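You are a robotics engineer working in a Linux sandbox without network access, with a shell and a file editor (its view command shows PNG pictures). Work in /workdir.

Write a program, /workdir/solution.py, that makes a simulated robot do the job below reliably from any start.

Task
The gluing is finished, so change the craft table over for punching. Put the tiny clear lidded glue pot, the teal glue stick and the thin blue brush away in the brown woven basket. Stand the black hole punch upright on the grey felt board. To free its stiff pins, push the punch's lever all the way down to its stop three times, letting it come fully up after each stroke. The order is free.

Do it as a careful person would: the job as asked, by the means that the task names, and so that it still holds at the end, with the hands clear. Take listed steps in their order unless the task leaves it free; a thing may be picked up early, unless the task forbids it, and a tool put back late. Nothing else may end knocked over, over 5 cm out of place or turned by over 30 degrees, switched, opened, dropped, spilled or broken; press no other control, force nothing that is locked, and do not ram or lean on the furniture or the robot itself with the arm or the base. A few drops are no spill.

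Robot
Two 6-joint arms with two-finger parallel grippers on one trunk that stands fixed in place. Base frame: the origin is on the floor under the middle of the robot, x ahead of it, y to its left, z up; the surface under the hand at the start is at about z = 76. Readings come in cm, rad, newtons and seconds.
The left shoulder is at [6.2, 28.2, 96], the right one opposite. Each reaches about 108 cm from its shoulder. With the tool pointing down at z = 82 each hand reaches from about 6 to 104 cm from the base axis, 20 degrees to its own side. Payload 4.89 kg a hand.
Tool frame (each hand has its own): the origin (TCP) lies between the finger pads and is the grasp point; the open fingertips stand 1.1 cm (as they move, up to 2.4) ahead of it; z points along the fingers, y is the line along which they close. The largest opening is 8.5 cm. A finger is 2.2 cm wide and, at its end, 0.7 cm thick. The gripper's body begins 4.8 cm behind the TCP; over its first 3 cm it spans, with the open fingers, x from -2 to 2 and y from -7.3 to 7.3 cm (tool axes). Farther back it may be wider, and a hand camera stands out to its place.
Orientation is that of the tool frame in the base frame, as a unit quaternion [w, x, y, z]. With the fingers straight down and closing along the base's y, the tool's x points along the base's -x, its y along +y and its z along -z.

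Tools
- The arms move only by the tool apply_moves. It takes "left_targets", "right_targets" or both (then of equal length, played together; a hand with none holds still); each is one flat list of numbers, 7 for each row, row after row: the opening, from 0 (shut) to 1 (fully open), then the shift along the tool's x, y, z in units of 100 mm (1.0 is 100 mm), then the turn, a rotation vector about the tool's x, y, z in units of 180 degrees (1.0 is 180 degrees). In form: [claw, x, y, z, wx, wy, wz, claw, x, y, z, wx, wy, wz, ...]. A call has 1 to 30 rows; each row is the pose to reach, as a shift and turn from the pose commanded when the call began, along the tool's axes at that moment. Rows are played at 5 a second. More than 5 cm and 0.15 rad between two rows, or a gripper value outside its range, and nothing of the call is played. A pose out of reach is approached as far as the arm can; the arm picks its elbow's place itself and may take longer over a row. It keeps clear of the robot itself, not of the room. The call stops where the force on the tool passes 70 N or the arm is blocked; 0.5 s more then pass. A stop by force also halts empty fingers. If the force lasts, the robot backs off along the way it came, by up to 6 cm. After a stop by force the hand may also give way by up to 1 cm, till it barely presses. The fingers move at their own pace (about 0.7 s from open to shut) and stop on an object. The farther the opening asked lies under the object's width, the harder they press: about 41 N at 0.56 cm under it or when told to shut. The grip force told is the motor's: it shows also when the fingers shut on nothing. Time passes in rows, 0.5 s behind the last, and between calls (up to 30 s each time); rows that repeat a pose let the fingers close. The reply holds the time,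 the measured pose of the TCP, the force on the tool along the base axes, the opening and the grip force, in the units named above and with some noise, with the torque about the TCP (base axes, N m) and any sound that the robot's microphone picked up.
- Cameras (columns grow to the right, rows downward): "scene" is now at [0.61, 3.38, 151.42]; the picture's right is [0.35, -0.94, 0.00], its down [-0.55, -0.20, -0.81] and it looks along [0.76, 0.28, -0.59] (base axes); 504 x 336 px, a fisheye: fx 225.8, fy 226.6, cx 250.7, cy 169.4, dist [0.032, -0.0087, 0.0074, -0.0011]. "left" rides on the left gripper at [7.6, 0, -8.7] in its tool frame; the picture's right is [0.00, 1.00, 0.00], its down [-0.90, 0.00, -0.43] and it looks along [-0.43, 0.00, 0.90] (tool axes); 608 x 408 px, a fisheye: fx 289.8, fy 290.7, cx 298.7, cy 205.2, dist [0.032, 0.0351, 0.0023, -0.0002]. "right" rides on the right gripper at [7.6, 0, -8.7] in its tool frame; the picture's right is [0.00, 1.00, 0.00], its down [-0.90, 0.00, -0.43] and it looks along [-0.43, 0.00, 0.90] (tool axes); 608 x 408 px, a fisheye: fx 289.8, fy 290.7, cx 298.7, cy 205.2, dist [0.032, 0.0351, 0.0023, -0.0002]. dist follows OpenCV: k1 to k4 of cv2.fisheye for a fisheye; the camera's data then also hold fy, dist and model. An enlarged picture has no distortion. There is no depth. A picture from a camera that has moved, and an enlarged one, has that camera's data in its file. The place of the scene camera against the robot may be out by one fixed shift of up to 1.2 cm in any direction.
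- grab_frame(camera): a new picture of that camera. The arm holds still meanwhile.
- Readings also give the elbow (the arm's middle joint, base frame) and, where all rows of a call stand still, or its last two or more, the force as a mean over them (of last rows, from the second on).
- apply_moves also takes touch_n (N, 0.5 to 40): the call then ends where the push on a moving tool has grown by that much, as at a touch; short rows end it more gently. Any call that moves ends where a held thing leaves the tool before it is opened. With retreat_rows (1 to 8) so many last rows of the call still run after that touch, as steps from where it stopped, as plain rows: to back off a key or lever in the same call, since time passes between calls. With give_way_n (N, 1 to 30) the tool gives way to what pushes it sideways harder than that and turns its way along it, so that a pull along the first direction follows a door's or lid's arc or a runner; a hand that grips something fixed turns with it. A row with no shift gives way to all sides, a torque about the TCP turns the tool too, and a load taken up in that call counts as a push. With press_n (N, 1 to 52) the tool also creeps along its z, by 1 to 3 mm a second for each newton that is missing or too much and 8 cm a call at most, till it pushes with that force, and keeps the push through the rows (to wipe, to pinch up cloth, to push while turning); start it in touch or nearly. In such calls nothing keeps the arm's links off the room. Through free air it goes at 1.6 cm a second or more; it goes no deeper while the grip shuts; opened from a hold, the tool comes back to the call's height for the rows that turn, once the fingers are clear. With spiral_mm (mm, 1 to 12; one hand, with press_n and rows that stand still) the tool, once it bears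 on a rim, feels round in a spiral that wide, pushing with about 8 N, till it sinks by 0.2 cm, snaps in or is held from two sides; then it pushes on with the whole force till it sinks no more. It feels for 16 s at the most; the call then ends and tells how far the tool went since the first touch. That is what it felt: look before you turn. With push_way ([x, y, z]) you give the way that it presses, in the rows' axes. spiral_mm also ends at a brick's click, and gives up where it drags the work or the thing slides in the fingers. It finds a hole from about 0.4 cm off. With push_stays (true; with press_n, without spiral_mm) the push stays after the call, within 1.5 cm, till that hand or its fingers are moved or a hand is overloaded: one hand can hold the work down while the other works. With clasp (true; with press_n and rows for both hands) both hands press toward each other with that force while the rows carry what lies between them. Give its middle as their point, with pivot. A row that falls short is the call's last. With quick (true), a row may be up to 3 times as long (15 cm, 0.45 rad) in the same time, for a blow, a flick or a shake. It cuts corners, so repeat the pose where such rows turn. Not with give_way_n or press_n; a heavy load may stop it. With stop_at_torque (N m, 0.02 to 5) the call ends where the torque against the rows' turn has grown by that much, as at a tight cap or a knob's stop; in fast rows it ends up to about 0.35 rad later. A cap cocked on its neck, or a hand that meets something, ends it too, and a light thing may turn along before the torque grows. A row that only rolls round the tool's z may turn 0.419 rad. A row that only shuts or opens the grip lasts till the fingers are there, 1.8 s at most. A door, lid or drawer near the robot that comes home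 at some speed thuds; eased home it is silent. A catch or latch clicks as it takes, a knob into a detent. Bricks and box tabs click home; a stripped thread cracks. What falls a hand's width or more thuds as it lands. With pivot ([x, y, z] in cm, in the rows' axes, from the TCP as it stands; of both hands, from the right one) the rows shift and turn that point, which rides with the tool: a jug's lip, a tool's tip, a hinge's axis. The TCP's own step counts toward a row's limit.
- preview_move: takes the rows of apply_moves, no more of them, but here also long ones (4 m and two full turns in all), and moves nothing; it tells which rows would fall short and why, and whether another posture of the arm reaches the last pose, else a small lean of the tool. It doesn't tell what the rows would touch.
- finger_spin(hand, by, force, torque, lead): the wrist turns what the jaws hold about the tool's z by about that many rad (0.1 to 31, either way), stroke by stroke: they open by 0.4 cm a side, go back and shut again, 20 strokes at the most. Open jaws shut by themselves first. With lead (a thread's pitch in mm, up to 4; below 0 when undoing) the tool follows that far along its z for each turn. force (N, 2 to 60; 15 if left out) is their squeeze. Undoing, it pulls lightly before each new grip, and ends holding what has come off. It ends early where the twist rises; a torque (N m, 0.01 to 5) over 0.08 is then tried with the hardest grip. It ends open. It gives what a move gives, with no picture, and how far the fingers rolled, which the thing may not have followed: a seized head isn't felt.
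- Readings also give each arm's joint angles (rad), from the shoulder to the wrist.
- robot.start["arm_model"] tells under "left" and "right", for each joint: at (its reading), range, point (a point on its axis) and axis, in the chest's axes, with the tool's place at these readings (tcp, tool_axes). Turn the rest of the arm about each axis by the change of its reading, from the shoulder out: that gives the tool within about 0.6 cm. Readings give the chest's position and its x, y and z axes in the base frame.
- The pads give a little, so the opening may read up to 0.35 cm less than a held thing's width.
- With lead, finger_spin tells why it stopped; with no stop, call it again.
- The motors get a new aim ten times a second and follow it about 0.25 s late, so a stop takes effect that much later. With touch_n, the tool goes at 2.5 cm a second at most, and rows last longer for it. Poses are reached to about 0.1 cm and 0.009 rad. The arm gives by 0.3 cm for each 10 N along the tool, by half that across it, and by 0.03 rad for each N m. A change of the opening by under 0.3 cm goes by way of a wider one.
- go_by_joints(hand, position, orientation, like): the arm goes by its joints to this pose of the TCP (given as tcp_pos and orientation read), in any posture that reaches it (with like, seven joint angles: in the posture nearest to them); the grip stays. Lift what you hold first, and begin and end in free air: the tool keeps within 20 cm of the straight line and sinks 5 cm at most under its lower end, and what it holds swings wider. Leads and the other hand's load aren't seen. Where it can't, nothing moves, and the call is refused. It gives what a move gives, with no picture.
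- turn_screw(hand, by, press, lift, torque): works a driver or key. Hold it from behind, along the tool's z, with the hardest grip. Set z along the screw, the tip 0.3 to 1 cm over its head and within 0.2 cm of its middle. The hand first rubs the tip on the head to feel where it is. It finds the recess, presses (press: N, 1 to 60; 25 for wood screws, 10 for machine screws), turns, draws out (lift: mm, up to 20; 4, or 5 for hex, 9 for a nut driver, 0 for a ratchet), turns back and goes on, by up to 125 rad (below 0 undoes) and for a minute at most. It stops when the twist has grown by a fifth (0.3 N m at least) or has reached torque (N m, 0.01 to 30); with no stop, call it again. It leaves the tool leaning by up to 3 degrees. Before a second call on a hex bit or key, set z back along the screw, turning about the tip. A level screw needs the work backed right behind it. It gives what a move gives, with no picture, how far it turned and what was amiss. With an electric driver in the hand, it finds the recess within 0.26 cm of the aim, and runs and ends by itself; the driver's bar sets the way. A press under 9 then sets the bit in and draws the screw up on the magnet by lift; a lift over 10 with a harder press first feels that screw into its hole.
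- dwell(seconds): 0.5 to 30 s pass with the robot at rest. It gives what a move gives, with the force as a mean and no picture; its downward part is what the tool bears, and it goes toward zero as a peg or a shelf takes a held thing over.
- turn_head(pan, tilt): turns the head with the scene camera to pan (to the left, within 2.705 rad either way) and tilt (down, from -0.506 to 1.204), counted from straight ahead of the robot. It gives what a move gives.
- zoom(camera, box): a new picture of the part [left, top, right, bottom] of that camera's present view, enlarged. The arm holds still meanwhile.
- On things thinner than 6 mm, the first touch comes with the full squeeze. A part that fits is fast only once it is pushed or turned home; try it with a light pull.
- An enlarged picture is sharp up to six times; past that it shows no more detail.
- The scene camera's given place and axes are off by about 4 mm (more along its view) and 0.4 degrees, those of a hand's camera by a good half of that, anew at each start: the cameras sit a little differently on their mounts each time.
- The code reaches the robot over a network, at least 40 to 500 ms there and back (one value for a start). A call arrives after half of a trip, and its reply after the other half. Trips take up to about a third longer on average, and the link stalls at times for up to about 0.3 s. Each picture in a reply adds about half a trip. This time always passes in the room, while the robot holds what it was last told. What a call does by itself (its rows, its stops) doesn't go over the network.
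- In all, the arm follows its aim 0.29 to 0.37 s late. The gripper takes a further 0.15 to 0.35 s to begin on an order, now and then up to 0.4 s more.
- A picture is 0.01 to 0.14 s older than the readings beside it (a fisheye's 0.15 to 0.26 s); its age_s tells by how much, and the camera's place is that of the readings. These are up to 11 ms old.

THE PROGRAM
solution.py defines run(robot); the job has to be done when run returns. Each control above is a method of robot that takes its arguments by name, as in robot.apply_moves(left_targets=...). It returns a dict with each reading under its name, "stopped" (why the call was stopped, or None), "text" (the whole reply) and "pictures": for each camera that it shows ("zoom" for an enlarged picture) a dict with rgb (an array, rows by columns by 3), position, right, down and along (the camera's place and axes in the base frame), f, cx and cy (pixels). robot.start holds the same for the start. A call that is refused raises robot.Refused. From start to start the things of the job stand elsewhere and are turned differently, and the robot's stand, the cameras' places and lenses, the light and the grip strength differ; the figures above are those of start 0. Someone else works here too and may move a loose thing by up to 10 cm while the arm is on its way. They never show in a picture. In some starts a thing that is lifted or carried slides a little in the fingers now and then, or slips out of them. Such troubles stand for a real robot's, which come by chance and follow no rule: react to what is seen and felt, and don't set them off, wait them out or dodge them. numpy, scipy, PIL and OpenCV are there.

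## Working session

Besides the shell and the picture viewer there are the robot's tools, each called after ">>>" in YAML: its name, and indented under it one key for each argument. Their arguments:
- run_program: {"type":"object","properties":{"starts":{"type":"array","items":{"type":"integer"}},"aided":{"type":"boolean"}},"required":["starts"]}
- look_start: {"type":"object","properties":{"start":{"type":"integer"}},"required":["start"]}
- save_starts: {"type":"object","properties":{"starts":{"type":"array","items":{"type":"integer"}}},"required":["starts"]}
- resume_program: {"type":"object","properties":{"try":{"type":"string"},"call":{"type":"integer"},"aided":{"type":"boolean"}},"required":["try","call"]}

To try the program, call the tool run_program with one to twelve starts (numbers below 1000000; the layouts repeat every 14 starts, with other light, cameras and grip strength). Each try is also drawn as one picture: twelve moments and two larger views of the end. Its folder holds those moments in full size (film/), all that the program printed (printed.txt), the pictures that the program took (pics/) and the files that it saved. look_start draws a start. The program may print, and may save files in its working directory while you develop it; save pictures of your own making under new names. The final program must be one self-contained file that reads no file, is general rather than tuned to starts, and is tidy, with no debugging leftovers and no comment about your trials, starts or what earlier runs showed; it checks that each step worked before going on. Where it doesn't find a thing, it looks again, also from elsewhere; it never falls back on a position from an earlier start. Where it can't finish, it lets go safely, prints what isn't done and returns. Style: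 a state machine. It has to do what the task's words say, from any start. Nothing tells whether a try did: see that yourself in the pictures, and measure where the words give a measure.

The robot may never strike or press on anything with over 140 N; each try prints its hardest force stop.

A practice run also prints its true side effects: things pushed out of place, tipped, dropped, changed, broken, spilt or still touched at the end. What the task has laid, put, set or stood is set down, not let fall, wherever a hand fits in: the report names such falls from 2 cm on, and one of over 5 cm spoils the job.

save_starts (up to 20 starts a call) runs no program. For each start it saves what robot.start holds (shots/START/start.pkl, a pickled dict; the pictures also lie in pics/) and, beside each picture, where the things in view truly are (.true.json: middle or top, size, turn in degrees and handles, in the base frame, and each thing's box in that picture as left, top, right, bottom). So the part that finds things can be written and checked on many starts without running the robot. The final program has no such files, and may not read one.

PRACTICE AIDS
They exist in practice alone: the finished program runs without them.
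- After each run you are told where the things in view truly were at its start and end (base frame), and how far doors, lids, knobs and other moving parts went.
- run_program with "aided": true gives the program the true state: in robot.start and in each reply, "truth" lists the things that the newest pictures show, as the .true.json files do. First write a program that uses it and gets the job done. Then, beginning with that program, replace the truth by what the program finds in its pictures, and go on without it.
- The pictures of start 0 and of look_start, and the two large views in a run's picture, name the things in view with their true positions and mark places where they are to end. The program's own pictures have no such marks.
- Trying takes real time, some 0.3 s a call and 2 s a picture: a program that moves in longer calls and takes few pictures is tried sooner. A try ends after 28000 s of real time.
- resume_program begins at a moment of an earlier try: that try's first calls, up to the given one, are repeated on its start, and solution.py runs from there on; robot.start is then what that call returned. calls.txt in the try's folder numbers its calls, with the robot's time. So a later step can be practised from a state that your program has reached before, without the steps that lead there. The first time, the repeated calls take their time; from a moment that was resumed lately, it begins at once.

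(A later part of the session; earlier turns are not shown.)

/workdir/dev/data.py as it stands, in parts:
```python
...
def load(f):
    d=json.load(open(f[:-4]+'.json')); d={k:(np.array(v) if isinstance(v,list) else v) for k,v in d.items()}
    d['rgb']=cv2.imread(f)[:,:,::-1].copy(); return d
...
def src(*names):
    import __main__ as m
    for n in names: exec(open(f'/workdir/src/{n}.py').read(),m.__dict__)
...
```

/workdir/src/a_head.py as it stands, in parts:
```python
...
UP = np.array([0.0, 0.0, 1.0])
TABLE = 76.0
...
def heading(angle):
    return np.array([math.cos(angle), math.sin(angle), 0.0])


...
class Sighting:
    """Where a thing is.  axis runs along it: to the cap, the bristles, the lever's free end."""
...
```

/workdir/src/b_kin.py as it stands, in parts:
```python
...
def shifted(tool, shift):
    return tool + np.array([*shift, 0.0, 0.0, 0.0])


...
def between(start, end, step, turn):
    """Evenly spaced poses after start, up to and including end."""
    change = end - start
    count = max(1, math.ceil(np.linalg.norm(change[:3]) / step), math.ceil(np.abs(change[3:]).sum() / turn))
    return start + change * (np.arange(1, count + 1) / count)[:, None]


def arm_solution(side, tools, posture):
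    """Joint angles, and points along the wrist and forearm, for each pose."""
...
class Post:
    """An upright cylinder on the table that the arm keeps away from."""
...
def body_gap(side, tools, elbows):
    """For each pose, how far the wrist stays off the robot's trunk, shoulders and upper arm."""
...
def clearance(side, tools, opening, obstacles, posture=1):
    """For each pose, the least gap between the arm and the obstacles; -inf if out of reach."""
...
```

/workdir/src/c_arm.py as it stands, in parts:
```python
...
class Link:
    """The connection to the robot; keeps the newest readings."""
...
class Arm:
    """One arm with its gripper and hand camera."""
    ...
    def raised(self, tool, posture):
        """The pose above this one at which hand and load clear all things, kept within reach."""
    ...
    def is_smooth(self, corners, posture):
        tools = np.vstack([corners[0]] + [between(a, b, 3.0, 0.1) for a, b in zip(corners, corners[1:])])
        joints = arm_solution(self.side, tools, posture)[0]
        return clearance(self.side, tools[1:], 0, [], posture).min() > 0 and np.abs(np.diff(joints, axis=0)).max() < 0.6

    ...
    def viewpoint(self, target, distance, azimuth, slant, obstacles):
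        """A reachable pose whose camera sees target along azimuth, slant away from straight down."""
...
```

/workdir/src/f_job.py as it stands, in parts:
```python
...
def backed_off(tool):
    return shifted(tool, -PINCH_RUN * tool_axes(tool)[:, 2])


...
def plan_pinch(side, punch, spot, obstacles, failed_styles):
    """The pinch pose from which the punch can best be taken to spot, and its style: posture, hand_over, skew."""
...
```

>>> run_program:
  starts: [104,105,106,107,108,109,110,111,112,113,114,117]

```text
start 104: the program ran to its end; ended at 312 s after 218 calls; force stops 0; side effects: none; picture: runs/012_start104/film.png
truly, at the start (base frame, cm): glue stick middle [47.2, 15.5, 80.8], turned -114.0 degrees; woven basket middle [57.0, 30.0, 83.3], turned 180.0 degrees; glue pot middle [89.1, 29.2, 77.2], turned -178.0 degrees; glue brush middle [83.4, 9.5, 76.6], turned 32.0 degrees; hole punch middle [59.2, -41.5, 77.9], turned 131.0 degrees; felt ironing board top [54.0, -4.0, 77.2], turned -90.0 degrees; hole punch lever middle [60.0, -40.8, 81.8], turned to -0.0 degrees (shut 0.0, open 16.0); basket handle middle [57.2, 22.8, 88.6], turned to 97.0 degrees (shut -97.0, open 97.0); felt ironing board middle [54.0, -4.0, 76.6], turned -90.0 degrees
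truly, at the end (base frame, cm): glue stick middle [55.1, 29.8, 81.5], turned -156.0 degrees; woven basket middle [57.0, 30.0, 83.3], turned 180.0 degrees; glue pot middle [59.6, 29.8, 77.7], turned -165.0 degrees; glue brush middle [57.6, 32.0, 83.0], turned 96.0 degrees; hole punch middle [54.0, -4.0, 79.1], turned 57.0 degrees; felt ironing board top [53.9, -3.9, 77.2], turned -90.0 degrees; hole punch lever middle [54.9, -4.6, 83.0], turned to -0.0 degrees (shut 0.0, open 16.0); basket handle middle [57.2, 22.7, 88.6], turned to 97.0 degrees (shut -97.0, open 97.0)
truly, parts that move: hole punch lever turns from 0 (shut) to 16 (open) degrees: -0 at the start, -0 to 16 on the way, -0 at the end; basket handle turns from -97 (shut) to 97 (open) degrees: 97 at the start, 97 to 97 on the way, 97 at the end; glue pot lid turns from 0 (shut) to 150 (open) degrees: -0 at the start, -0 to -0 on the way, -0 at the end
All done.

start 105: the program ran to its end; ended at 359 s after 216 calls; force stops 0; side effects: none; picture: runs/012_start105/film.png
truly, at the start (base frame, cm): glue stick middle [73.8, 26.1, 80.8], turned -177.0 degrees; woven basket middle [56.0, 33.0, 83.3], turned -18.0 degrees; glue pot middle [89.1, 29.2, 77.2], turned -178.0 degrees; glue brush middle [83.4, 9.5, 76.6], turned 32.0 degrees; hole punch middle [46.1, -28.2, 77.9], turned -158.0 degrees; felt ironing board top [54.0, -4.0, 77.2], turned -90.0 degrees; hole punch lever middle [45.7, -27.3, 81.8], turned to -0.0 degrees (shut 0.0, open 16.0); basket handle middle [58.1, 39.9, 88.6], turned to 97.0 degrees (shut -97.0, open 97.0); felt ironing board middle [54.0, -4.0, 76.6], turned -90.0 degrees
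truly, at the end (base frame, cm): glue stick middle [54.2, 32.9, 81.5], turned -177.0 degrees; woven basket middle [56.0, 33.0, 83.3], turned -18.0 degrees; glue pot middle [58.5, 32.8, 77.7], turned -178.0 degrees; glue brush middle [56.9, 34.6, 83.1], turned 93.0 degrees; hole punch middle [54.3, -3.8, 79.1], turned 68.0 degrees; felt ironing board top [53.9, -3.9, 77.2], turned -90.0 degrees; hole punch lever middle [55.2, -4.2, 83.0], turned to -0.0 degrees (shut 0.0, open 16.0); basket handle middle [58.1, 39.9, 88.6], turned to 97.0 degrees (shut -97.0, open 97.0)
truly, parts that move: hole punch lever turns from 0 (shut) to 16 (open) degrees: -0 at the start, -0 to 16 on the way, -0 at the end; basket handle turns from -97 (shut) to 97 (open) degrees: 97 at the start, 97 to 97 on the way, 97 at the end; glue pot lid turns from 0 (shut) to 150 (open) degrees: -0 at the start, -0 to -0 on the way, -0 at the end
All done.

start 106: the program ran to its end; ended at 393 s after 247 calls; force stops 0; side effects: none; picture: runs/012_start106/film.png
truly, at the start (base frame, cm): glue stick middle [70.9, 2.6, 80.8], turned -54.0 degrees; woven basket middle [54.3, 21.0, 83.3], turned 85.0 degrees; glue pot middle [89.1, 24.2, 77.2], turned -178.0 degrees; glue brush middle [83.3, 4.5, 76.6], turned 32.0 degrees; hole punch middle [55.9, -51.7, 77.9], turned -108.0 degrees; felt ironing board top [54.0, -9.0, 77.2], turned -90.0 degrees; hole punch lever middle [54.9, -51.4, 81.8], turned to -0.0 degrees (shut 0.0, open 16.0); basket handle middle [47.1, 21.5, 88.6], turned to 97.0 degrees (shut -97.0, open 97.0)
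truly, at the end (base frame, cm): glue stick middle [52.5, 20.8, 81.5], turned -54.0 degrees; woven basket middle [54.3, 21.0, 83.3], turned 85.0 degrees; glue pot middle [56.9, 20.8, 77.7], turned -178.0 degrees; glue brush middle [55.4, 22.9, 83.0], turned 93.0 degrees; hole punch middle [55.8, -9.0, 79.1], turned -78.0 degrees; felt ironing board top [54.2, -9.0, 77.2], turned -90.0 degrees; hole punch lever middle [54.8, -9.2, 83.0], turned to -0.0 degrees (shut 0.0, open 16.0); basket handle middle [47.1, 21.5, 88.6], turned to 97.0 degrees (shut -97.0, open 97.0); glue pot lid middle [56.8, 20.8, 78.8], turned to -0.0 degrees (shut 0.0, open 150.0)
truly, parts that move: hole punch lever turns from 0 (shut) to 16 (open) degrees: -0 at the start, -0 to 16 on the way, -0 at the end; basket handle turns from -97 (shut) to 97 (open) degrees: 97 at the start, 97 to 97 on the way, 97 at the end; glue pot lid turns from 0 (shut) to 150 (open) degrees: -0 at the start, -0 to -0 on the way, -0 at the end
hole punch: it may have been moved
All done.

start 107: the program ran to its end; ended at 361 s after 252 calls; force stops 0; side effects: none; picture: runs/012_start107/film.png
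truly, at the start (base frame, cm): glue stick middle [45.5, 10.0, 80.8], turned -72.0 degrees; woven basket middle [42.9, 27.7, 83.3], turned -93.0 degrees; glue pot middle [84.1, 24.2, 77.2], turned -178.0 degrees; glue brush middle [78.3, 4.5, 76.6], turned 32.0 degrees; hole punch middle [43.9, -54.9, 77.9], turned 170.0 degrees; felt ironing board top [49.0, -9.0, 77.2], turned -90.0 degrees; hole punch lever middle [44.1, -53.9, 81.8], turned to -0.0 degrees (shut 0.0, open 16.0); basket handle middle [50.1, 27.6, 88.6], turned to 97.0 degrees (shut -97.0, open 97.0); felt ironing board middle [49.0, -9.0, 76.6], turned -90.0 degrees
truly, at the end (base frame, cm): glue stick middle [40.3, 27.4, 81.5], turned -4.0 degrees; woven basket middle [42.9, 27.7, 83.3], turned -93.0 degrees; glue pot middle [45.3, 27.2, 77.7], turned -179.0 degrees; glue brush middle [43.7, 29.6, 83.0], turned 93.0 degrees; hole punch middle [49.1, -8.9, 79.1], turned 70.0 degrees; felt ironing board top [48.9, -8.9, 77.2], turned -90.0 degrees; hole punch lever middle [50.1, -9.3, 83.0], turned to -0.0 degrees (shut 0.0, open 16.0); basket handle middle [50.1, 27.6, 88.6], turned to 97.0 degrees (shut -97.0, open 97.0)
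truly, parts that move: hole punch lever turns from 0 (shut) to 16 (open) degrees: -0 at the start, -0 to 16 on the way, -0 at the end; basket handle turns from -97 (shut) to 97 (open) degrees: 97 at the start, 97 to 97 on the way, 97 at the end; glue pot lid turns from 0 (shut) to 150 (open) degrees: -0 at the start, -0 to -0 on the way, -0 at the end
   [stop] 227.4 stopped in row 14 (right hand): the held thing left the tool; the commanded pose is now the measured one
hole punch: stopped in row 14 (right hand): the held thing left the tool; the commanded pose is now the measured one
All done.

start 108: the program ran to its end; ended at 300 s after 214 calls; force stops 0; side effects: none; picture: runs/012_start108/film.png
truly, at the start (base frame, cm): glue stick middle [72.4, 13.2, 80.8], turned 123.0 degrees; woven basket middle [53.2, 22.9, 83.3], turned 37.0 degrees; glue pot middle [89.1, 24.2, 77.2], turned -178.0 degrees; glue brush middle [83.3, 4.5, 76.6], turned 32.0 degrees; hole punch middle [44.5, -39.0, 77.9], turned 119.0 degrees; felt ironing board top [54.0, -9.0, 77.2], turned -90.0 degrees; hole punch lever middle [45.4, -38.5, 81.8], turned to -0.0 degrees (shut 0.0, open 16.0); basket handle middle [48.7, 28.6, 88.6], turned to 97.0 degrees (shut -97.0, open 97.0); felt ironing board middle [54.0, -9.0, 76.6], turned -90.0 degrees; glue pot lid middle [89.0, 24.2, 78.3], turned to -0.0 degrees (shut 0.0, open 150.0); paper plate middle [86.6, 26.7, 76.7], turned 180.0 degrees; paper towel middle [77.4, -14.7, 76.7], its own corners [[83.7, -7.6, 77.3], [70.4, -8.5, 76.2], [71.3, -21.8, 76.2], [83.9, -20.8, 79.2]], 98% lying open
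truly, at the end (base frame, cm): glue stick middle [51.3, 22.9, 81.5], turned 123.0 degrees; woven basket middle [53.2, 22.9, 83.3], turned 37.0 degrees; glue pot middle [55.8, 22.7, 77.7], turned -178.0 degrees; glue brush middle [54.4, 24.5, 83.0], turned 91.0 degrees; hole punch middle [54.0, -9.3, 79.1], turned 59.0 degrees; felt ironing board top [53.9, -8.9, 77.2], turned -90.0 degrees; hole punch lever middle [54.8, -9.9, 83.0], turned to -0.0 degrees (shut 0.0, open 16.0); basket handle middle [48.7, 28.6, 88.6], turned to 97.0 degrees (shut -97.0, open 97.0); glue pot lid middle [55.7, 22.7, 78.8], turned to -0.0 degrees (shut 0.0, open 150.0)
truly, parts that move: hole punch lever turns from 0 (shut) to 16 (open) degrees: -0 at the start, -0 to 16 on the way, -0 at the end; basket handle turns from -97 (shut) to 97 (open) degrees: 97 at the start, 97 to 97 on the way, 97 at the end; glue pot lid turns from 0 (shut) to 150 (open) degrees: -0 at the start, -0 to -0 on the way, -0 at the end
All done.

start 109: the program ran to its end; ended at 339 s after 242 calls; force stops 0; side effects: none; picture: runs/012_start109/film.png
truly, at the start (base frame, cm): glue stick middle [67.4, 1.7, 80.8], turned -12.0 degrees; woven basket middle [48.4, 28.3, 83.3], turned -9.0 degrees; glue pot middle [89.1, 29.2, 77.2], turned -178.0 degrees; glue brush middle [83.4, 9.5, 76.6], turned 32.0 degrees; hole punch middle [47.1, -46.6, 77.9], turned -61.0 degrees; felt ironing board top [54.0, -4.0, 77.2], turned -90.0 degrees; hole punch lever middle [46.2, -47.1, 81.8], turned to -0.0 degrees (shut 0.0, open 16.0); basket handle middle [49.3, 35.4, 88.6], turned to 97.0 degrees (shut -97.0, open 97.0); felt ironing board middle [54.0, -4.0, 76.6], turned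 -90.0 degrees
truly, at the end (base frame, cm): glue stick middle [46.6, 28.1, 81.5], turned -12.0 degrees; woven basket middle [48.4, 28.3, 83.3], turned -9.0 degrees; glue pot middle [51.1, 28.1, 77.7], turned -178.0 degrees; glue brush middle [49.7, 29.9, 83.0], turned 89.0 degrees; hole punch middle [47.1, -46.6, 77.9], turned -61.0 degrees; felt ironing board top [54.0, -4.0, 77.2], turned -90.0 degrees; hole punch lever middle [46.2, -47.2, 81.8], turned to -0.0 degrees (shut 0.0, open 16.0); basket handle middle [49.3, 35.4, 88.6], turned to 97.0 degrees (shut -97.0, open 97.0); glue pot lid middle [51.0, 28.1, 78.8], turned to -0.0 degrees (shut 0.0, open 150.0)
truly, parts that move: hole punch lever turns from 0 (shut) to 16 (open) degrees: -0 at the start, -0 to 16 on the way, -0 at the end; basket handle turns from -97 (shut) to 97 (open) degrees: 97 at the start, 97 to 97 on the way, 97 at the end; glue pot lid turns from 0 (shut) to 150 (open) degrees: -0 at the start, -0 to -0 on the way, -0 at the end
hole punch: the right hand would fall short: row 14, 15, 16, 17 (row 14: the arm would meet the robot's body; short by 0.9 cm and 0.105 rad; no clear posture reaches the last pose from here; it does with the tool turned by [-0.122, 0.227, 0.0] rad about the base axes)
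hole punch: the right hand would fall short: row 6, 7, 8 (row 6: the arm would meet the robot's body; short by 1.0 cm and 0.0 rad; no clear posture reaches the last pose from here; it does with the tool turned by [0.122, -0.227, 0.0] rad about the base axes)
hole punch: the right hand would fall short: row 2, 3, 4, 5, 6, 7 (row 2: the arm would meet the robot's body; short by 0.6 cm and 0.0 rad; another posture of the arm reaches the last pose)
hole punch: the right hand would fall short: row 2, 3, 4, 5, 6, 7 (row 2: the arm would meet the robot's body; short by 1.8 cm and 0.0 rad; another posture of the arm reaches the last pose)
hole punch: the right hand would fall short: row 1, 2, 3, 4, 5, 6, 7 (row 1: the arm would meet the robot's body; short by 0.3 cm and 0.0 rad; another posture of the arm reaches the last pose)
hole punch: the right hand would fall short: row 2, 3, 4, 5, 6, 7 (row 2: the arm would meet the robot's body; short by 2.0 cm and 0.0 rad; another posture of the arm reaches the last pose)
hole punch: the right hand would fall short: row 2, 3, 4, 5, 6, 7 (row 2: the arm would meet the robot's body; short by 1.4 cm and 0.0 rad; another posture of the arm reaches the last pose)
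Not done: hole punch

start 110: the program ran to its end; ended at 324 s after 220 calls; force stops 0; side effects: none; picture: runs/012_start110/film.png
truly, at the start (base frame, cm): glue stick middle [61.5, 5.0, 80.8], turned 18.0 degrees; woven basket middle [53.4, 27.2, 83.3], turned -8.0 degrees; glue pot middle [84.1, 24.2, 77.2], turned -178.0 degrees; glue brush middle [78.3, 4.6, 76.6], turned 32.0 degrees; hole punch middle [45.7, -50.1, 77.9], turned 130.0 degrees; felt ironing board top [49.0, -9.0, 77.2], turned -90.0 degrees; hole punch lever middle [46.5, -49.4, 81.8], turned to -0.0 degrees (shut 0.0, open 16.0); basket handle middle [54.2, 34.4, 88.6], turned to 97.0 degrees (shut -97.0, open 97.0); felt ironing board middle [49.0, -9.0, 76.6], turned -90.0 degrees
truly, at the end (base frame, cm): glue stick middle [51.6, 27.0, 81.5], turned 18.0 degrees; woven basket middle [53.4, 27.2, 83.3], turned -8.0 degrees; glue pot middle [55.9, 27.0, 77.7], turned -178.0 degrees; glue brush middle [54.2, 29.1, 83.0], turned 94.0 degrees; hole punch middle [48.8, -9.3, 79.1], turned 85.0 degrees; felt ironing board top [48.9, -8.9, 77.2], turned -90.0 degrees; hole punch lever middle [49.8, -9.4, 83.0], turned to -0.0 degrees (shut 0.0, open 16.0); basket handle middle [54.2, 34.4, 88.6], turned to 97.0 degrees (shut -97.0, open 97.0)
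truly, parts that move: hole punch lever turns from 0 (shut) to 16 (open) degrees: -0 at the start, -0 to 16 on the way, -0 at the end; basket handle turns from -97 (shut) to 97 (open) degrees: 97 at the start, 97 to 97 on the way, 97 at the end; glue pot lid turns from 0 (shut) to 150 (open) degrees: -0 at the start, -0 to -0 on the way, -0 at the end
All done.

start 111: the program ran to its end; ended at 289 s after 217 calls; force stops 0; side effects: none; picture: runs/012_start111/film.png
truly, at the start (base frame, cm): glue stick middle [47.4, 21.8, 80.8], turned -48.0 degrees; woven basket middle [60.8, 39.8, 83.3], turned 87.0 degrees; glue pot middle [89.1, 34.2, 77.2], turned -178.0 degrees; glue brush middle [83.4, 14.5, 76.6], turned 32.0 degrees; hole punch middle [56.9, -36.1, 77.9], turned 132.0 degrees; felt ironing board top [54.0, 1.0, 77.2], turned -90.0 degrees; hole punch lever middle [57.7, -35.4, 81.8], turned to -0.0 degrees (shut 0.0, open 16.0); basket handle middle [53.6, 40.0, 88.6], turned to 97.0 degrees (shut -97.0, open 97.0)
truly, at the end (base frame, cm): glue stick middle [59.0, 39.9, 81.5], turned -48.0 degrees; woven basket middle [60.8, 39.8, 83.3], turned 87.0 degrees; glue pot middle [63.3, 39.9, 77.7], turned -166.0 degrees; glue brush middle [61.4, 41.4, 83.0], turned 95.0 degrees; hole punch middle [54.3, 0.4, 79.1], turned 58.0 degrees; felt ironing board top [54.0, 1.1, 77.2], turned -90.0 degrees; hole punch lever middle [55.2, -0.2, 83.0], turned to -0.0 degrees (shut 0.0, open 16.0); basket handle middle [53.6, 40.0, 88.6], turned to 97.0 degrees (shut -97.0, open 97.0); glue pot lid middle [63.2, 39.8, 78.8], turned to -0.0 degrees (shut 0.0, open 150.0)
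truly, parts that move: hole punch lever turns from 0 (shut) to 16 (open) degrees: -0 at the start, -0 to 16 on the way, -0 at the end; basket handle turns from -97 (shut) to 97 (open) degrees: 97 at the start, 97 to 97 on the way, 97 at the end; glue pot lid turns from 0 (shut) to 150 (open) degrees: -0 at the start, -0 to 0.1 on the way, -0 at the end
All done.

start 112: the program ran to its end; ended at 285 s after 214 calls; force stops 0; side effects: none; picture: runs/012_start112/film.png
truly, at the start (base frame, cm): glue stick middle [63.4, 17.2, 80.8], turned 177.0 degrees; woven basket middle [49.6, 31.1, 83.3], turned -3.0 degrees; glue pot middle [84.1, 29.2, 77.2], turned -178.0 degrees; glue brush middle [78.4, 9.5, 76.6], turned 32.0 degrees; hole punch middle [59.5, -32.6, 77.9], turned -99.0 degrees; felt ironing board top [49.0, -4.0, 77.2], turned -90.0 degrees; hole punch lever middle [58.5, -32.5, 81.8], turned to -0.0 degrees (shut 0.0, open 16.0); basket handle middle [49.8, 38.3, 88.6], turned to 97.0 degrees (shut -97.0, open 97.0)
truly, at the end (base frame, cm): glue stick middle [47.8, 31.2, 81.5], turned -169.0 degrees; woven basket middle [49.6, 31.1, 83.3], turned -3.0 degrees; glue pot middle [52.0, 31.4, 77.7], turned -178.0 degrees; glue brush middle [50.5, 33.1, 83.0], turned 95.0 degrees; hole punch middle [49.7, -3.7, 79.1], turned -67.0 degrees; felt ironing board top [49.2, -3.9, 77.2], turned -90.0 degrees; hole punch lever middle [48.8, -4.1, 83.0], turned to -0.0 degrees (shut 0.0, open 16.0); basket handle middle [49.8, 38.3, 88.6], turned to 97.0 degrees (shut -97.0, open 97.0)
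truly, parts that move: hole punch lever turns from 0 (shut) to 16 (open) degrees: -0 at the start, -0 to 16 on the way, -0 at the end; basket handle turns from -97 (shut) to 97 (open) degrees: 97 at the start, 97 to 97 on the way, 97 at the end; glue pot lid turns from 0 (shut) to 150 (open) degrees: -0 at the start, -0 to -0 on the way, -0 at the end
All done.

start 113: the program ran to its end; ended at 328 s after 253 calls; force stops 0; side effects: none; picture: runs/012_start113/film.png
truly, at the start (base frame, cm): glue stick middle [64.4, 2.1, 80.8], turned -117.0 degrees; woven basket middle [44.4, 28.7, 83.3], turned 97.0 degrees; glue pot middle [84.1, 29.2, 77.2], turned -178.0 degrees; glue brush middle [78.4, 9.5, 76.6], turned 32.0 degrees; hole punch middle [38.8, -45.9, 77.9], turned 107.0 degrees; felt ironing board top [49.0, -4.0, 77.2], turned -90.0 degrees; hole punch lever middle [39.8, -45.6, 81.8], turned to -0.0 degrees (shut 0.0, open 16.0); basket handle middle [37.3, 27.6, 88.6], turned to 97.0 degrees (shut -97.0, open 97.0); felt ironing board middle [49.0, -4.0, 76.6], turned -90.0 degrees
truly, at the end (base frame, cm): glue stick middle [42.6, 28.5, 81.5], turned -129.0 degrees; woven basket middle [44.4, 28.7, 83.3], turned 97.0 degrees; glue pot middle [46.9, 28.4, 77.7], turned -178.0 degrees; glue brush middle [45.1, 30.1, 83.1], turned 96.0 degrees; hole punch middle [48.6, -3.9, 79.1], turned 79.0 degrees; felt ironing board top [48.9, -4.0, 77.2], turned -90.0 degrees; hole punch lever middle [49.6, -4.1, 83.0], turned to -0.0 degrees (shut 0.0, open 16.0); basket handle middle [37.3, 27.6, 88.6], turned to 97.0 degrees (shut -97.0, open 97.0)
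truly, parts that move: hole punch lever turns from 0 (shut) to 16 (open) degrees: -0 at the start, -0 to 16 on the way, -0 at the end; basket handle turns from -97 (shut) to 97 (open) degrees: 97 at the start, 97 to 97 on the way, 97 at the end; glue pot lid turns from 0 (shut) to 150 (open) degrees: -0 at the start, -0 to -0 on the way, -0 at the end
   [stop] 82.7 stopped in row 7 (left hand): the held thing left the tool; the commanded pose is now the measured one
glue stick: stopped in row 7 (left hand): the held thing left the tool; the commanded pose is now the measured one
All done.

start 114: the program ran to its end; ended at 311 s after 223 calls; force stops 0; side effects: none; picture: runs/012_start114/film.png
truly, at the start (base frame, cm): glue stick middle [74.2, 10.0, 80.8], turned 42.0 degrees; woven basket middle [62.6, 30.9, 83.3], turned 47.0 degrees; glue pot middle [94.1, 24.2, 77.2], turned -178.0 degrees; glue brush middle [88.3, 4.5, 76.6], turned 32.0 degrees; hole punch middle [56.0, -51.6, 77.9], turned 80.0 degrees; felt ironing board top [59.0, -9.0, 77.2], turned -90.0 degrees; hole punch lever middle [57.0, -51.8, 81.8], turned to -0.0 degrees (shut 0.0, open 16.0); basket handle middle [57.2, 35.7, 88.6], turned to 97.0 degrees (shut -97.0, open 97.0); felt ironing board middle [59.0, -9.0, 76.6], turned -90.0 degrees
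truly, at the end (base frame, cm): glue stick middle [60.0, 31.0, 81.5], turned 44.0 degrees; woven basket middle [62.6, 30.9, 83.3], turned 47.0 degrees; glue pot middle [65.1, 30.8, 77.7], turned -164.0 degrees; glue brush middle [62.8, 32.0, 82.9], turned 97.0 degrees; hole punch middle [59.6, -9.3, 79.1], turned 81.0 degrees; felt ironing board top [58.9, -9.0, 77.2], turned -90.0 degrees; hole punch lever middle [60.6, -9.5, 83.0], turned to -0.0 degrees (shut 0.0, open 16.0); basket handle middle [57.2, 35.7, 88.6], turned to 97.0 degrees (shut -97.0, open 97.0)
truly, parts that move: hole punch lever turns from 0 (shut) to 16 (open) degrees: -0 at the start, -0 to 16 on the way, -0 at the end; basket handle turns from -97 (shut) to 97 (open) degrees: 97 at the start, 97 to 97 on the way, 97 at the end; glue pot lid turns from 0 (shut) to 150 (open) degrees: -0 at the start, -0 to -0 on the way, -0 at the end
All done.

start 117: the program ran to its end; ended at 238 s after 177 calls; force stops 4, the hardest at 422 N; side effects: none; picture: runs/012_start117/film.png
truly, at the start (base frame, cm): glue stick middle [67.3, 13.6, 80.8], turned -70.0 degrees; woven basket middle [52.8, 40.6, 83.3], turned 140.0 degrees; glue pot middle [89.1, 34.2, 77.2], turned -178.0 degrees; glue brush middle [83.4, 14.5, 76.6], turned 32.0 degrees; hole punch middle [47.1, -46.0, 77.9], turned -145.0 degrees; felt ironing board top [54.0, 1.0, 77.2], turned -90.0 degrees; hole punch lever middle [46.5, -45.2, 81.8], turned to -0.0 degrees (shut 0.0, open 16.0); basket handle middle [48.3, 34.9, 88.6], turned to 97.0 degrees (shut -97.0, open 97.0)
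truly, at the end (base frame, cm): glue stick middle [50.7, 40.5, 81.5], turned -70.0 degrees; woven basket middle [52.8, 40.6, 83.3], turned 140.0 degrees; glue pot middle [55.3, 40.5, 77.7], turned -178.0 degrees; glue brush middle [54.0, 42.5, 83.2], turned 92.0 degrees; hole punch middle [47.1, -46.0, 77.9], turned -145.0 degrees; felt ironing board top [54.0, 1.0, 77.2], turned -90.0 degrees; hole punch lever middle [46.5, -45.2, 81.8], turned to -0.0 degrees (shut 0.0, open 16.0); basket handle middle [48.3, 34.9, 88.6], turned to 97.0 degrees (shut -97.0, open 97.0); glue pot lid middle [55.2, 40.5, 78.8], turned to -0.0 degrees (shut 0.0, open 150.0)
truly, parts that move: hole punch lever turns from 0 (shut) to 16 (open) degrees: -0 at the start, -0 to -0 on the way, -0 at the end; basket handle turns from -97 (shut) to 97 (open) degrees: 97 at the start, 97 to 97 on the way, 97 at the end; glue pot lid turns from 0 (shut) to 150 (open) degrees: -0 at the start, -0 to -0 on the way, -0 at the end
eadings are from after the stop); the commanded pose is now the measured one
   [stop] 226.2 stopped in row 2 (right hand): the force on the tool passed its limit at 409 N (the readings are from after the stop); the commanded pose is now the measured one
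hole punch: stopped in row 2 (right hand): the force on the tool passed its limit at 409 N (the readings are from after the stop); the commanded pose is now the measured one
   [stop] 227.3 stopped in row 1 (right hand): the force on the tool passed its limit at 94 N (the readings are from after the stop); the commanded pose is now the measured one
hole punch: stopped in row 1 (right hand): the force on the tool passed its limit at 94 N (the readings are from after the stop); the commanded pose is now the measured one
   [stop] 228.4 stopped in row 1 (right hand): the force on the tool passed its limit at 77 N (the readings are from after the stop); the commanded pose is now the measured one
hole punch: stopped in row 1 (right hand): the force on the tool passed its limit at 77 N (the readings are from after the stop); the commanded pose is now the measured one
hole punch: the right hand would fall short: row 1, 2, 3 (row 1: joint 5 at its end (1 is at the shoulder); short by 0.8 cm and 0.0 rad; no clear posture reaches the last pose from here; it does with the tool turned by [0.244, 0.209, -0.419] rad about the base axes)
hole punch: the right hand would fall short: row 1, 2, 3 (row 1: joint 5 at its end (1 is at the shoulder); short by 0.8 cm and 0.0 rad; no clear posture reaches the last pose from here; it does with the tool turned by [0.244, 0.209, -0.419] rad about the base axes)
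hole punch: the right hand would fall short: row 1, 2, 3 (row 1: joint 5 at its end (1 is at the shoulder); short by 0.8 cm and 0.0 rad; no clear posture reaches the last pose from here; it does with the tool turned by [0.244, 0.209, -0.419] rad about the base axes)
hole punch: the right hand would fall short: row 1, 2, 3 (row 1: joint 5 at its end (1 is at the shoulder); short by 0.8 cm and 0.0 rad; no clear posture reaches the last pose from here; it does with the tool turned by [0.244, 0.209, -0.419] rad about the base axes)
hole punch: the right hand would fall short: row 1, 2, 3 (row 1: joint 5 at its end (1 is at the shoulder); short by 0.8 cm and 0.0 rad; no clear posture reaches the last pose from here; it does with the tool turned by [0.244, 0.209, -0.419] rad about the base axes)
Not done: hole punch, lever strokes
```

```bash
cd /workdir; cut -c1-330 runs/012_start117/printed.txt | head -5; grep -n -A22 "find_punch" runs/012_start117/trace.txt | cut -c1-170 | head -32; tail -32 runs/012_start117/calls.txt | cut -c1-260 | head -24; ls runs/012_start117/film
```

```text
hole punch: it may have been moved
   [stop] 224.7 stopped in row 3 (right hand): the force on the tool passed its limit at 422 N (the readings are from after the stop); the commanded pose is now the measured one
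hole punch: stopped in row 3 (right hand): the force on the tool passed its limit at 422 N (the readings are from after the stop); the commanded pose is now the measured one
   [stop] 226.2 stopped in row 2 (right hand): the force on the tool passed its limit at 409 N (the readings are from after the stop); the commanded pose is now the measured one
hole punch: stopped in row 2 (right hand): the force on the tool passed its limit at 409 N (the readings are from after the stop); the commanded pose is now the measured one
47:176.0 129 16 find_punch hole punch [ 40. -48. 110.   0.   0.   0.] 8.52
48-       16 felt board [([54.0, 0.75, 77.2], 90.0, 2.78)]
49-       17 felt board [([54.0, 1.0, 77.2], 90.0, 2.75)]
50-       17 hole punch [([35.75, -28.25, 76.0], 'U', 0.04)]
51-       18 hole punch [([46.25, -45.5, 76.0], 'U', 0.86)]
52-       19 hole punch [([46.25, -45.5, 76.0], 'U', 0.74)]
53-       21 fit [([46.75, -45.84, 76.0], 125.1, 0.29)]
54-198.9 147 22 approach_lever hole punch [ 38.95 -37.96  98.03  -0.8   -0.36   0.  ] 8.52
55-       22 fit [([47.56, -46.73, 76.0], 125.4, 0.45)]
56-215.1 155 23 recover hole punch [ 3.935e+01 -3.816e+01  8.455e+01 -2.330e+00  5.000e-02 -1.330e+00] 3.56
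57-215.1 155 23 let_go hole punch [ 3.935e+01 -3.816e+01  8.455e+01 -2.330e+00  5.000e-02 -1.330e+00] 3.56
58:221.1 160 23 find_punch hole punch [ 3.829e+01 -3.717e+01  9.816e+01 -2.330e+00  5.000e-02 -1.330e+00] 4.55
59-224.7 162 23 recover hole punch [ 31.14 -41.94  94.66  -2.43  -0.38  -1.51] 8.43
60-224.7 162 23 let_go hole punch [ 31.14 -41.94  94.66  -2.43  -0.38  -1.51] 8.43
61-226.2 163 23 recover hole punch [ 25.05 -40.71  89.96  -2.33  -0.8   -1.53] 7.13
62-226.2 163 23 let_go hole punch [ 25.05 -40.71  89.96  -2.33  -0.8   -1.53] 7.13
63-227.3 164 23 recover hole punch [ 29.51 -40.33  87.76  -2.42  -0.94  -1.5 ] 8.04
64-227.3 164 23 let_go hole punch [ 29.51 -40.33  87.76  -2.42  -0.94  -1.5 ] 8.04
65-228.4 165 23 recover hole punch [ 31.54 -40.71  87.38  -2.45  -1.    -1.47] 8.23
66-228.4 165 23 let_go hole punch [ 31.54 -40.71  87.38  -2.45  -1.    -1.47] 8.23
67-230.2 167 23 recover hole punch [ 31.54 -40.71  87.38  -2.45  -1.    -1.47] 8.32
68-230.2 167 23 let_go hole punch [ 31.54 -40.71  87.38  -2.45  -1.    -1.47] 8.32
69-231.7 169 23 recover hole punch [ 31.54 -40.71  87.38  -2.45  -1.    -1.47] 8.32
70-231.7 169 23 let_go hole punch [ 31.54 -40.71  87.38  -2.45  -1.    -1.47] 8.32
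71-233.2 171 23 recover hole punch [ 31.54 -40.71  87.38  -2.45  -1.    -1.47] 8.35
72-233.2 171 23 let_go hole punch [ 31.54 -40.71  87.38  -2.45  -1.    -1.47] 8.35
73-234.7 173 23 recover hole punch [ 31.54 -40.71  87.38  -2.45  -1.    -1.47] 8.35
74-234.7 173 23 let_go hole punch [ 31.54 -40.71  87.38  -2.45  -1.    -1.47] 8.35
75-236.2 175 23 give_up hole punch [ 31.54 -40.71  87.38  -2.45  -1.    -1.47] 8.3
76-236.2 175 23 let_go hole punch [ 31.54 -40.71  87.38  -2.45  -1.    -1.47] 8.3
146 198.9 s apply_moves
147 199.0 s zoom
148 199.8 s preview_move
149 201.1 s apply_moves
150 207.0 s go_by_joints
151 207.1 s preview_move
152 208.5 s apply_moves
153 208.6 s preview_move
154 215.1 s apply_moves
155 215.2 s zoom
156 217.1 s apply_moves
157 217.2 s preview_move
158 218.6 s apply_moves
159 218.7 s preview_move
160 221.1 s apply_moves
161 221.2 s preview_move
162 224.7 s apply_moves
163 226.2 s apply_moves
164 227.3 s apply_moves
165 228.4 s apply_moves
166 230.2 s apply_moves
167 230.3 s preview_move
168 231.7 s apply_moves
169 231.8 s preview_move
00_0s.png
01_18s.png
02_32s.png
03_56s.png
04_73s.png
05_89s.png
06_110s.png
07_123s.png
08_148s.png
09_176s.png
10_199s.png
11_238s.png
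```

View /workdir/runs/012_start117/film.png

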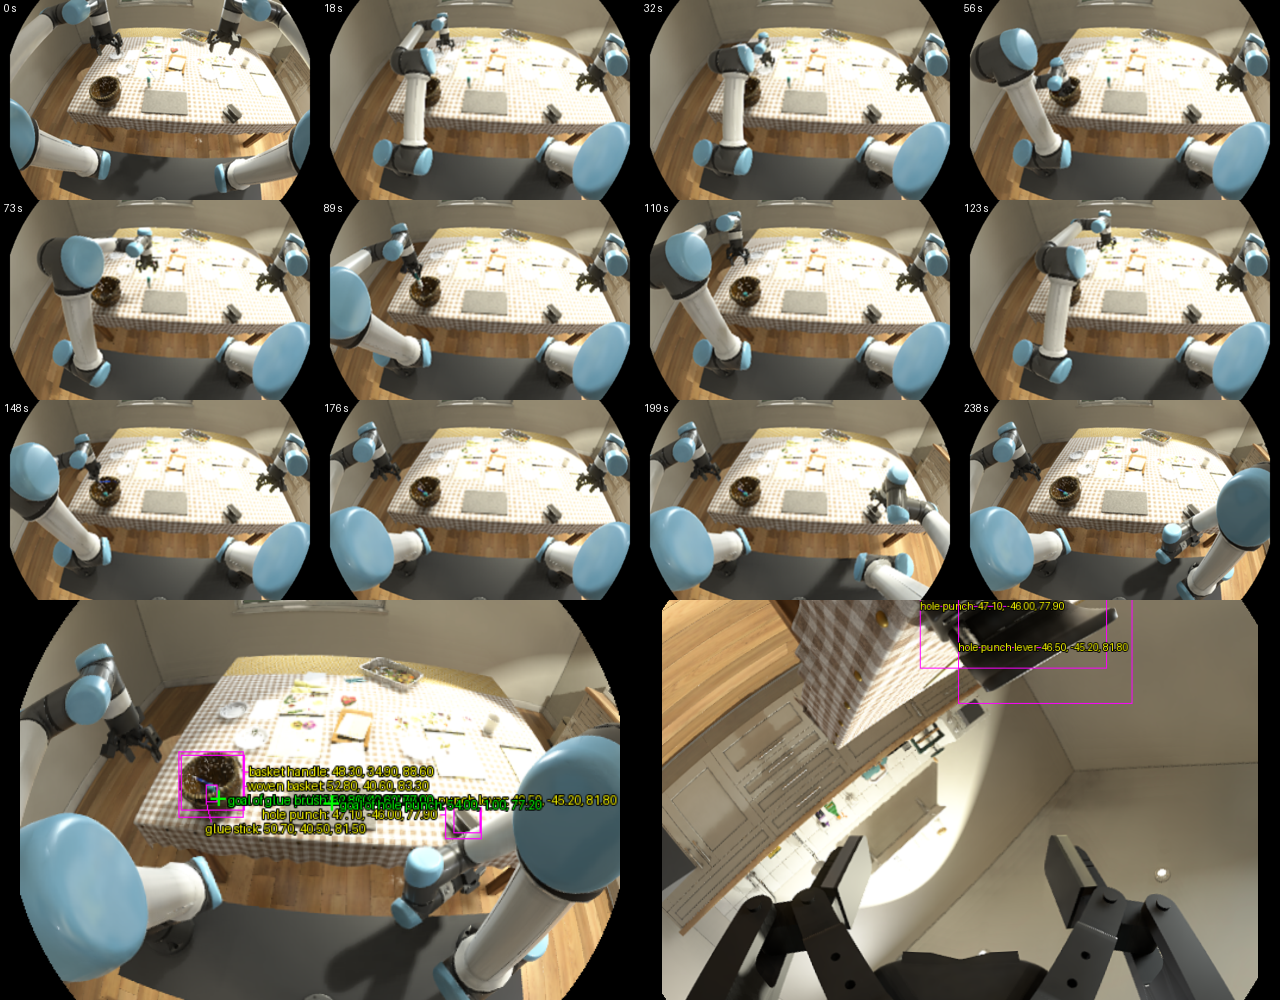

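```bash
cd /workdir/dev; cat > q7.py <<'E'
from data import *; src('a_head','b_kin','c_arm','d_view','e_detect','e_eyes','f_job')
import pickle
class R: start=pickle.load(open('/workdir/shots/0/start.pkl','rb'))
A=Arm(Link(R),'right')
ob=[Post(np.array([52.8,40.6,76.]),13,TABLE+14.6)]
t,st=plan_pinch('right',Sighting(np.array([46.75,-45.84,76.]),heading(math.radians(125.1))),np.array([54,1,77.2]),ob,[]); print(t,st); p=st[0]
def show(name,t,p):
    j,l=arm_solution('right',t,p); print(name,t,j[0],body_gap('right',t[None],l[:,-1]),clearance('right',t,3.6,[],p))
show('pinch',t,p); show('back',backed_off(t),p)
t=np.array([38.29,-37.17,98.16,-2.33,.05,-1.33]); show('up',t,p); d=A.raised(t,p); show('dep',d,p); e=A.raised(shifted(d,6*UP),p); show('dep+6',e,p)
g=A.viewpoint(np.array([54,1,77.]),52,0,0,()); show('goal',g,1)
print('smooth',A.is_smooth([d,g],p))
for q in between(d,g,4,.13)[:5]: show('  way',q,p)
for q in ([31.14,-41.94,94.66,-2.43,-0.38,-1.51],[25.05,-40.71,89.96,-2.33,-0.8,-1.53],[31.54,-40.71,87.38,-2.45,-1.,-1.47]):
    for pp in (1,-1): show(f'after{pp}',np.array(q),pp)
print('--- 109')
t,st=plan_pinch('right',Sighting(np.array([47.1,-46.6,76.]),heading(math.radians(-151))),np.array([54,-4,77.2]),ob,[]); print(t,st)
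E
python3 q7.py; grep -A30 "find_punch" ../runs/012_start109/trace.txt | grep -v "felt board\|recover" | cut -c1-150 | head -24
```

```text
[ 44.33 -42.81  82.89  -2.33   0.05  -1.33] (-1, -1, np.float64(0.2))
pinch [ 44.33 -42.81  82.89  -2.33   0.05  -1.33] [ 0.09  0.36  2.5   0.94 -2.38 -1.26] [6.09] [1.85]
back [ 39.36 -38.16  84.55  -2.33   0.05  -1.33] [ 0.34  0.33  2.48  0.75 -2.61 -1.09] [5.66] [3.51]
up [ 38.29 -37.17  98.16  -2.33   0.05  -1.33] [ 0.4  -0.06  2.35  0.19 -2.65 -1.04] [5.67] [-inf]
dep [ 38.29 -37.17  98.16  -2.33   0.05  -1.33] [ 0.4  -0.06  2.35  0.19 -2.65 -1.04] [5.67] [-inf]
dep+6 [ 38.29 -37.17 104.16  -2.33   0.05  -1.33] [ 0.4  -0.17  2.26 -0.02 -2.65 -1.04] [5.67] [-inf]
goal [ 58.29   1.01 118.27   0.     0.34   0.  ] [0.44 0.7  0.46 0.85 1.43 0.42] [29.54] [42.37]
smooth False
  way [ 38.94 -35.94  98.81  -2.25   0.06  -1.29] [ 0.39 -0.11  2.34  0.13 -2.56 -1.05] [5.16] [18.1]
  way [ 39.58 -34.71  99.46  -2.18   0.07  -1.24] [ 0.37 -0.16  2.33  0.07 -2.45 -1.07] [4.66] [19.07]
  way [ 40.23 -33.48 100.11  -2.1    0.08  -1.2 ] [ 0.34 -0.2   2.31  0.01 -2.35 -1.1 ] [4.21] [20.06]
  way [ 40.87 -32.24 100.75  -2.03   0.09  -1.16] [ 0.31 -0.24  2.29 -0.05 -2.23 -1.13] [3.82] [21.02]
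  way [ 41.52 -31.01 101.4   -1.95   0.1   -1.12] [ 0.28 -0.26  2.27 -0.1  -2.11 -1.17] [3.54] [21.9]
after1 [ 31.14 -41.94  94.66  -2.43  -0.38  -1.51] [ 0.4   1.    2.72 -1.19  2.85  1.38] [-3.44] [-inf]
after-1 [ 31.14 -41.94  94.66  -2.43  -0.38  -1.51] [ 0.4  -0.09  2.63  0.78 -2.85 -1.76] [1.11] [-inf]
after1 [ 25.05 -40.71  89.96  -2.33  -0.8   -1.53] [ 0.66  1.36  2.69 -0.88  3.01  0.99] [-3.92] [-inf]
after-1 [ 25.05 -40.71  89.96  -2.33  -0.8   -1.53] [ 0.66  0.11  2.76  1.08 -3.01 -2.15] [-1.44] [-inf]
after1 [ 31.54 -40.71  87.38  -2.45  -1.    -1.47] [ 0.48  1.21  2.57 -1.32  3.    0.96] [-0.22] [-inf]
after-1 [ 31.54 -40.71  87.38  -2.45  -1.    -1.47] [ 0.48  0.35  2.55  0.93 -3.   -2.18] [4.19] [-inf]
--- 109
[ 43.69 -48.49  82.9   -1.06   0.    -1.33] (1, -1, np.float64(0.0))
182.6 128 15 find_punch hole punch [ 40. -48. 110.   0.   0.   0.] 8.53
       16 hole punch [([35.75, -28.5, 76.0], 'U', 0.03)]
       17 hole punch [([46.25, -46.75, 76.0], 'U', 0.82)]
       18 hole punch [([46.25, -46.75, 76.0], 'U', 0.76)]
       20 fit [([46.95, -46.68, 76.0], -150.5, 0.37)]
206.7 146 21 approach_lever hole punch [ 38.92 -39.19  98.02  -0.8   -0.36   0.  ] 8.53
206.7 147 21 let_go hole punch [ 38.92 -39.19  98.02  -0.8   -0.36   0.  ] 8.53
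212.1 151 21 find_punch hole punch [ 38.56 -38.81  99.42  -0.8   -0.36   0.  ] 8.53
       22 hole punch [([45.7, -46.93, 76.0], 'U', 0.72)]
       24 fit [([46.99, -46.86, 76.0], -151.4, 0.36)]
230.1 163 25 approach_lever hole punch [ 38.37 -39.37  98.02  -0.8   -0.36   0.  ] 8.53
249.9 171 25 pinch_lever hole punch [ 37.61 -51.98  84.59  -4.21   0.     1.33] 3.6
249.9 172 25 let_go hole punch [ 37.61 -51.98  84.59  -4.21   0.     1.33] 3.6
254.2 176 25 let_go hole punch [ 31.64 -55.23  86.29  -4.21   0.     1.33] 3.6
257.8 180 25 let_go hole punch [ 30.37 -55.93  86.65  -4.21   0.     1.33] 4.58
261.5 184 25 let_go hole punch [ 29.09 -56.62  87.01  -4.21   0.     1.33] 5.59
265.1 188 25 let_go hole punch [ 27.81 -57.32  87.38  -4.21   0.     1.33] 6.6
268.8 192 25 let_go hole punch [ 26.53 -58.02  87.74  -4.21   0.     1.33] 7.6
274.9 197 25 find_lever lever strokes [ 25.26 -58.71  98.13  -4.21   0.     1.33] 8.52
       25 hole punch [([46.24, -46.86, 76.0], 'U', 0.77)]
       27 fit [([46.94, -46.7, 76.0], -150.4, 0.37)]
304.6 217 28 stroke_lever lever strokes [ 44.16 -48.28  85.77   0.52   0.     0.  ] 0.0
309.0 220 28 release_lever lever strokes [ 44.16 -48.28  82.26   0.52   0.     0.  ] 0.0
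314.5 224 28 stroke_lever lever strokes [ 44.16 -48.28  85.77   0.52   0.     0.  ] 0.0
```

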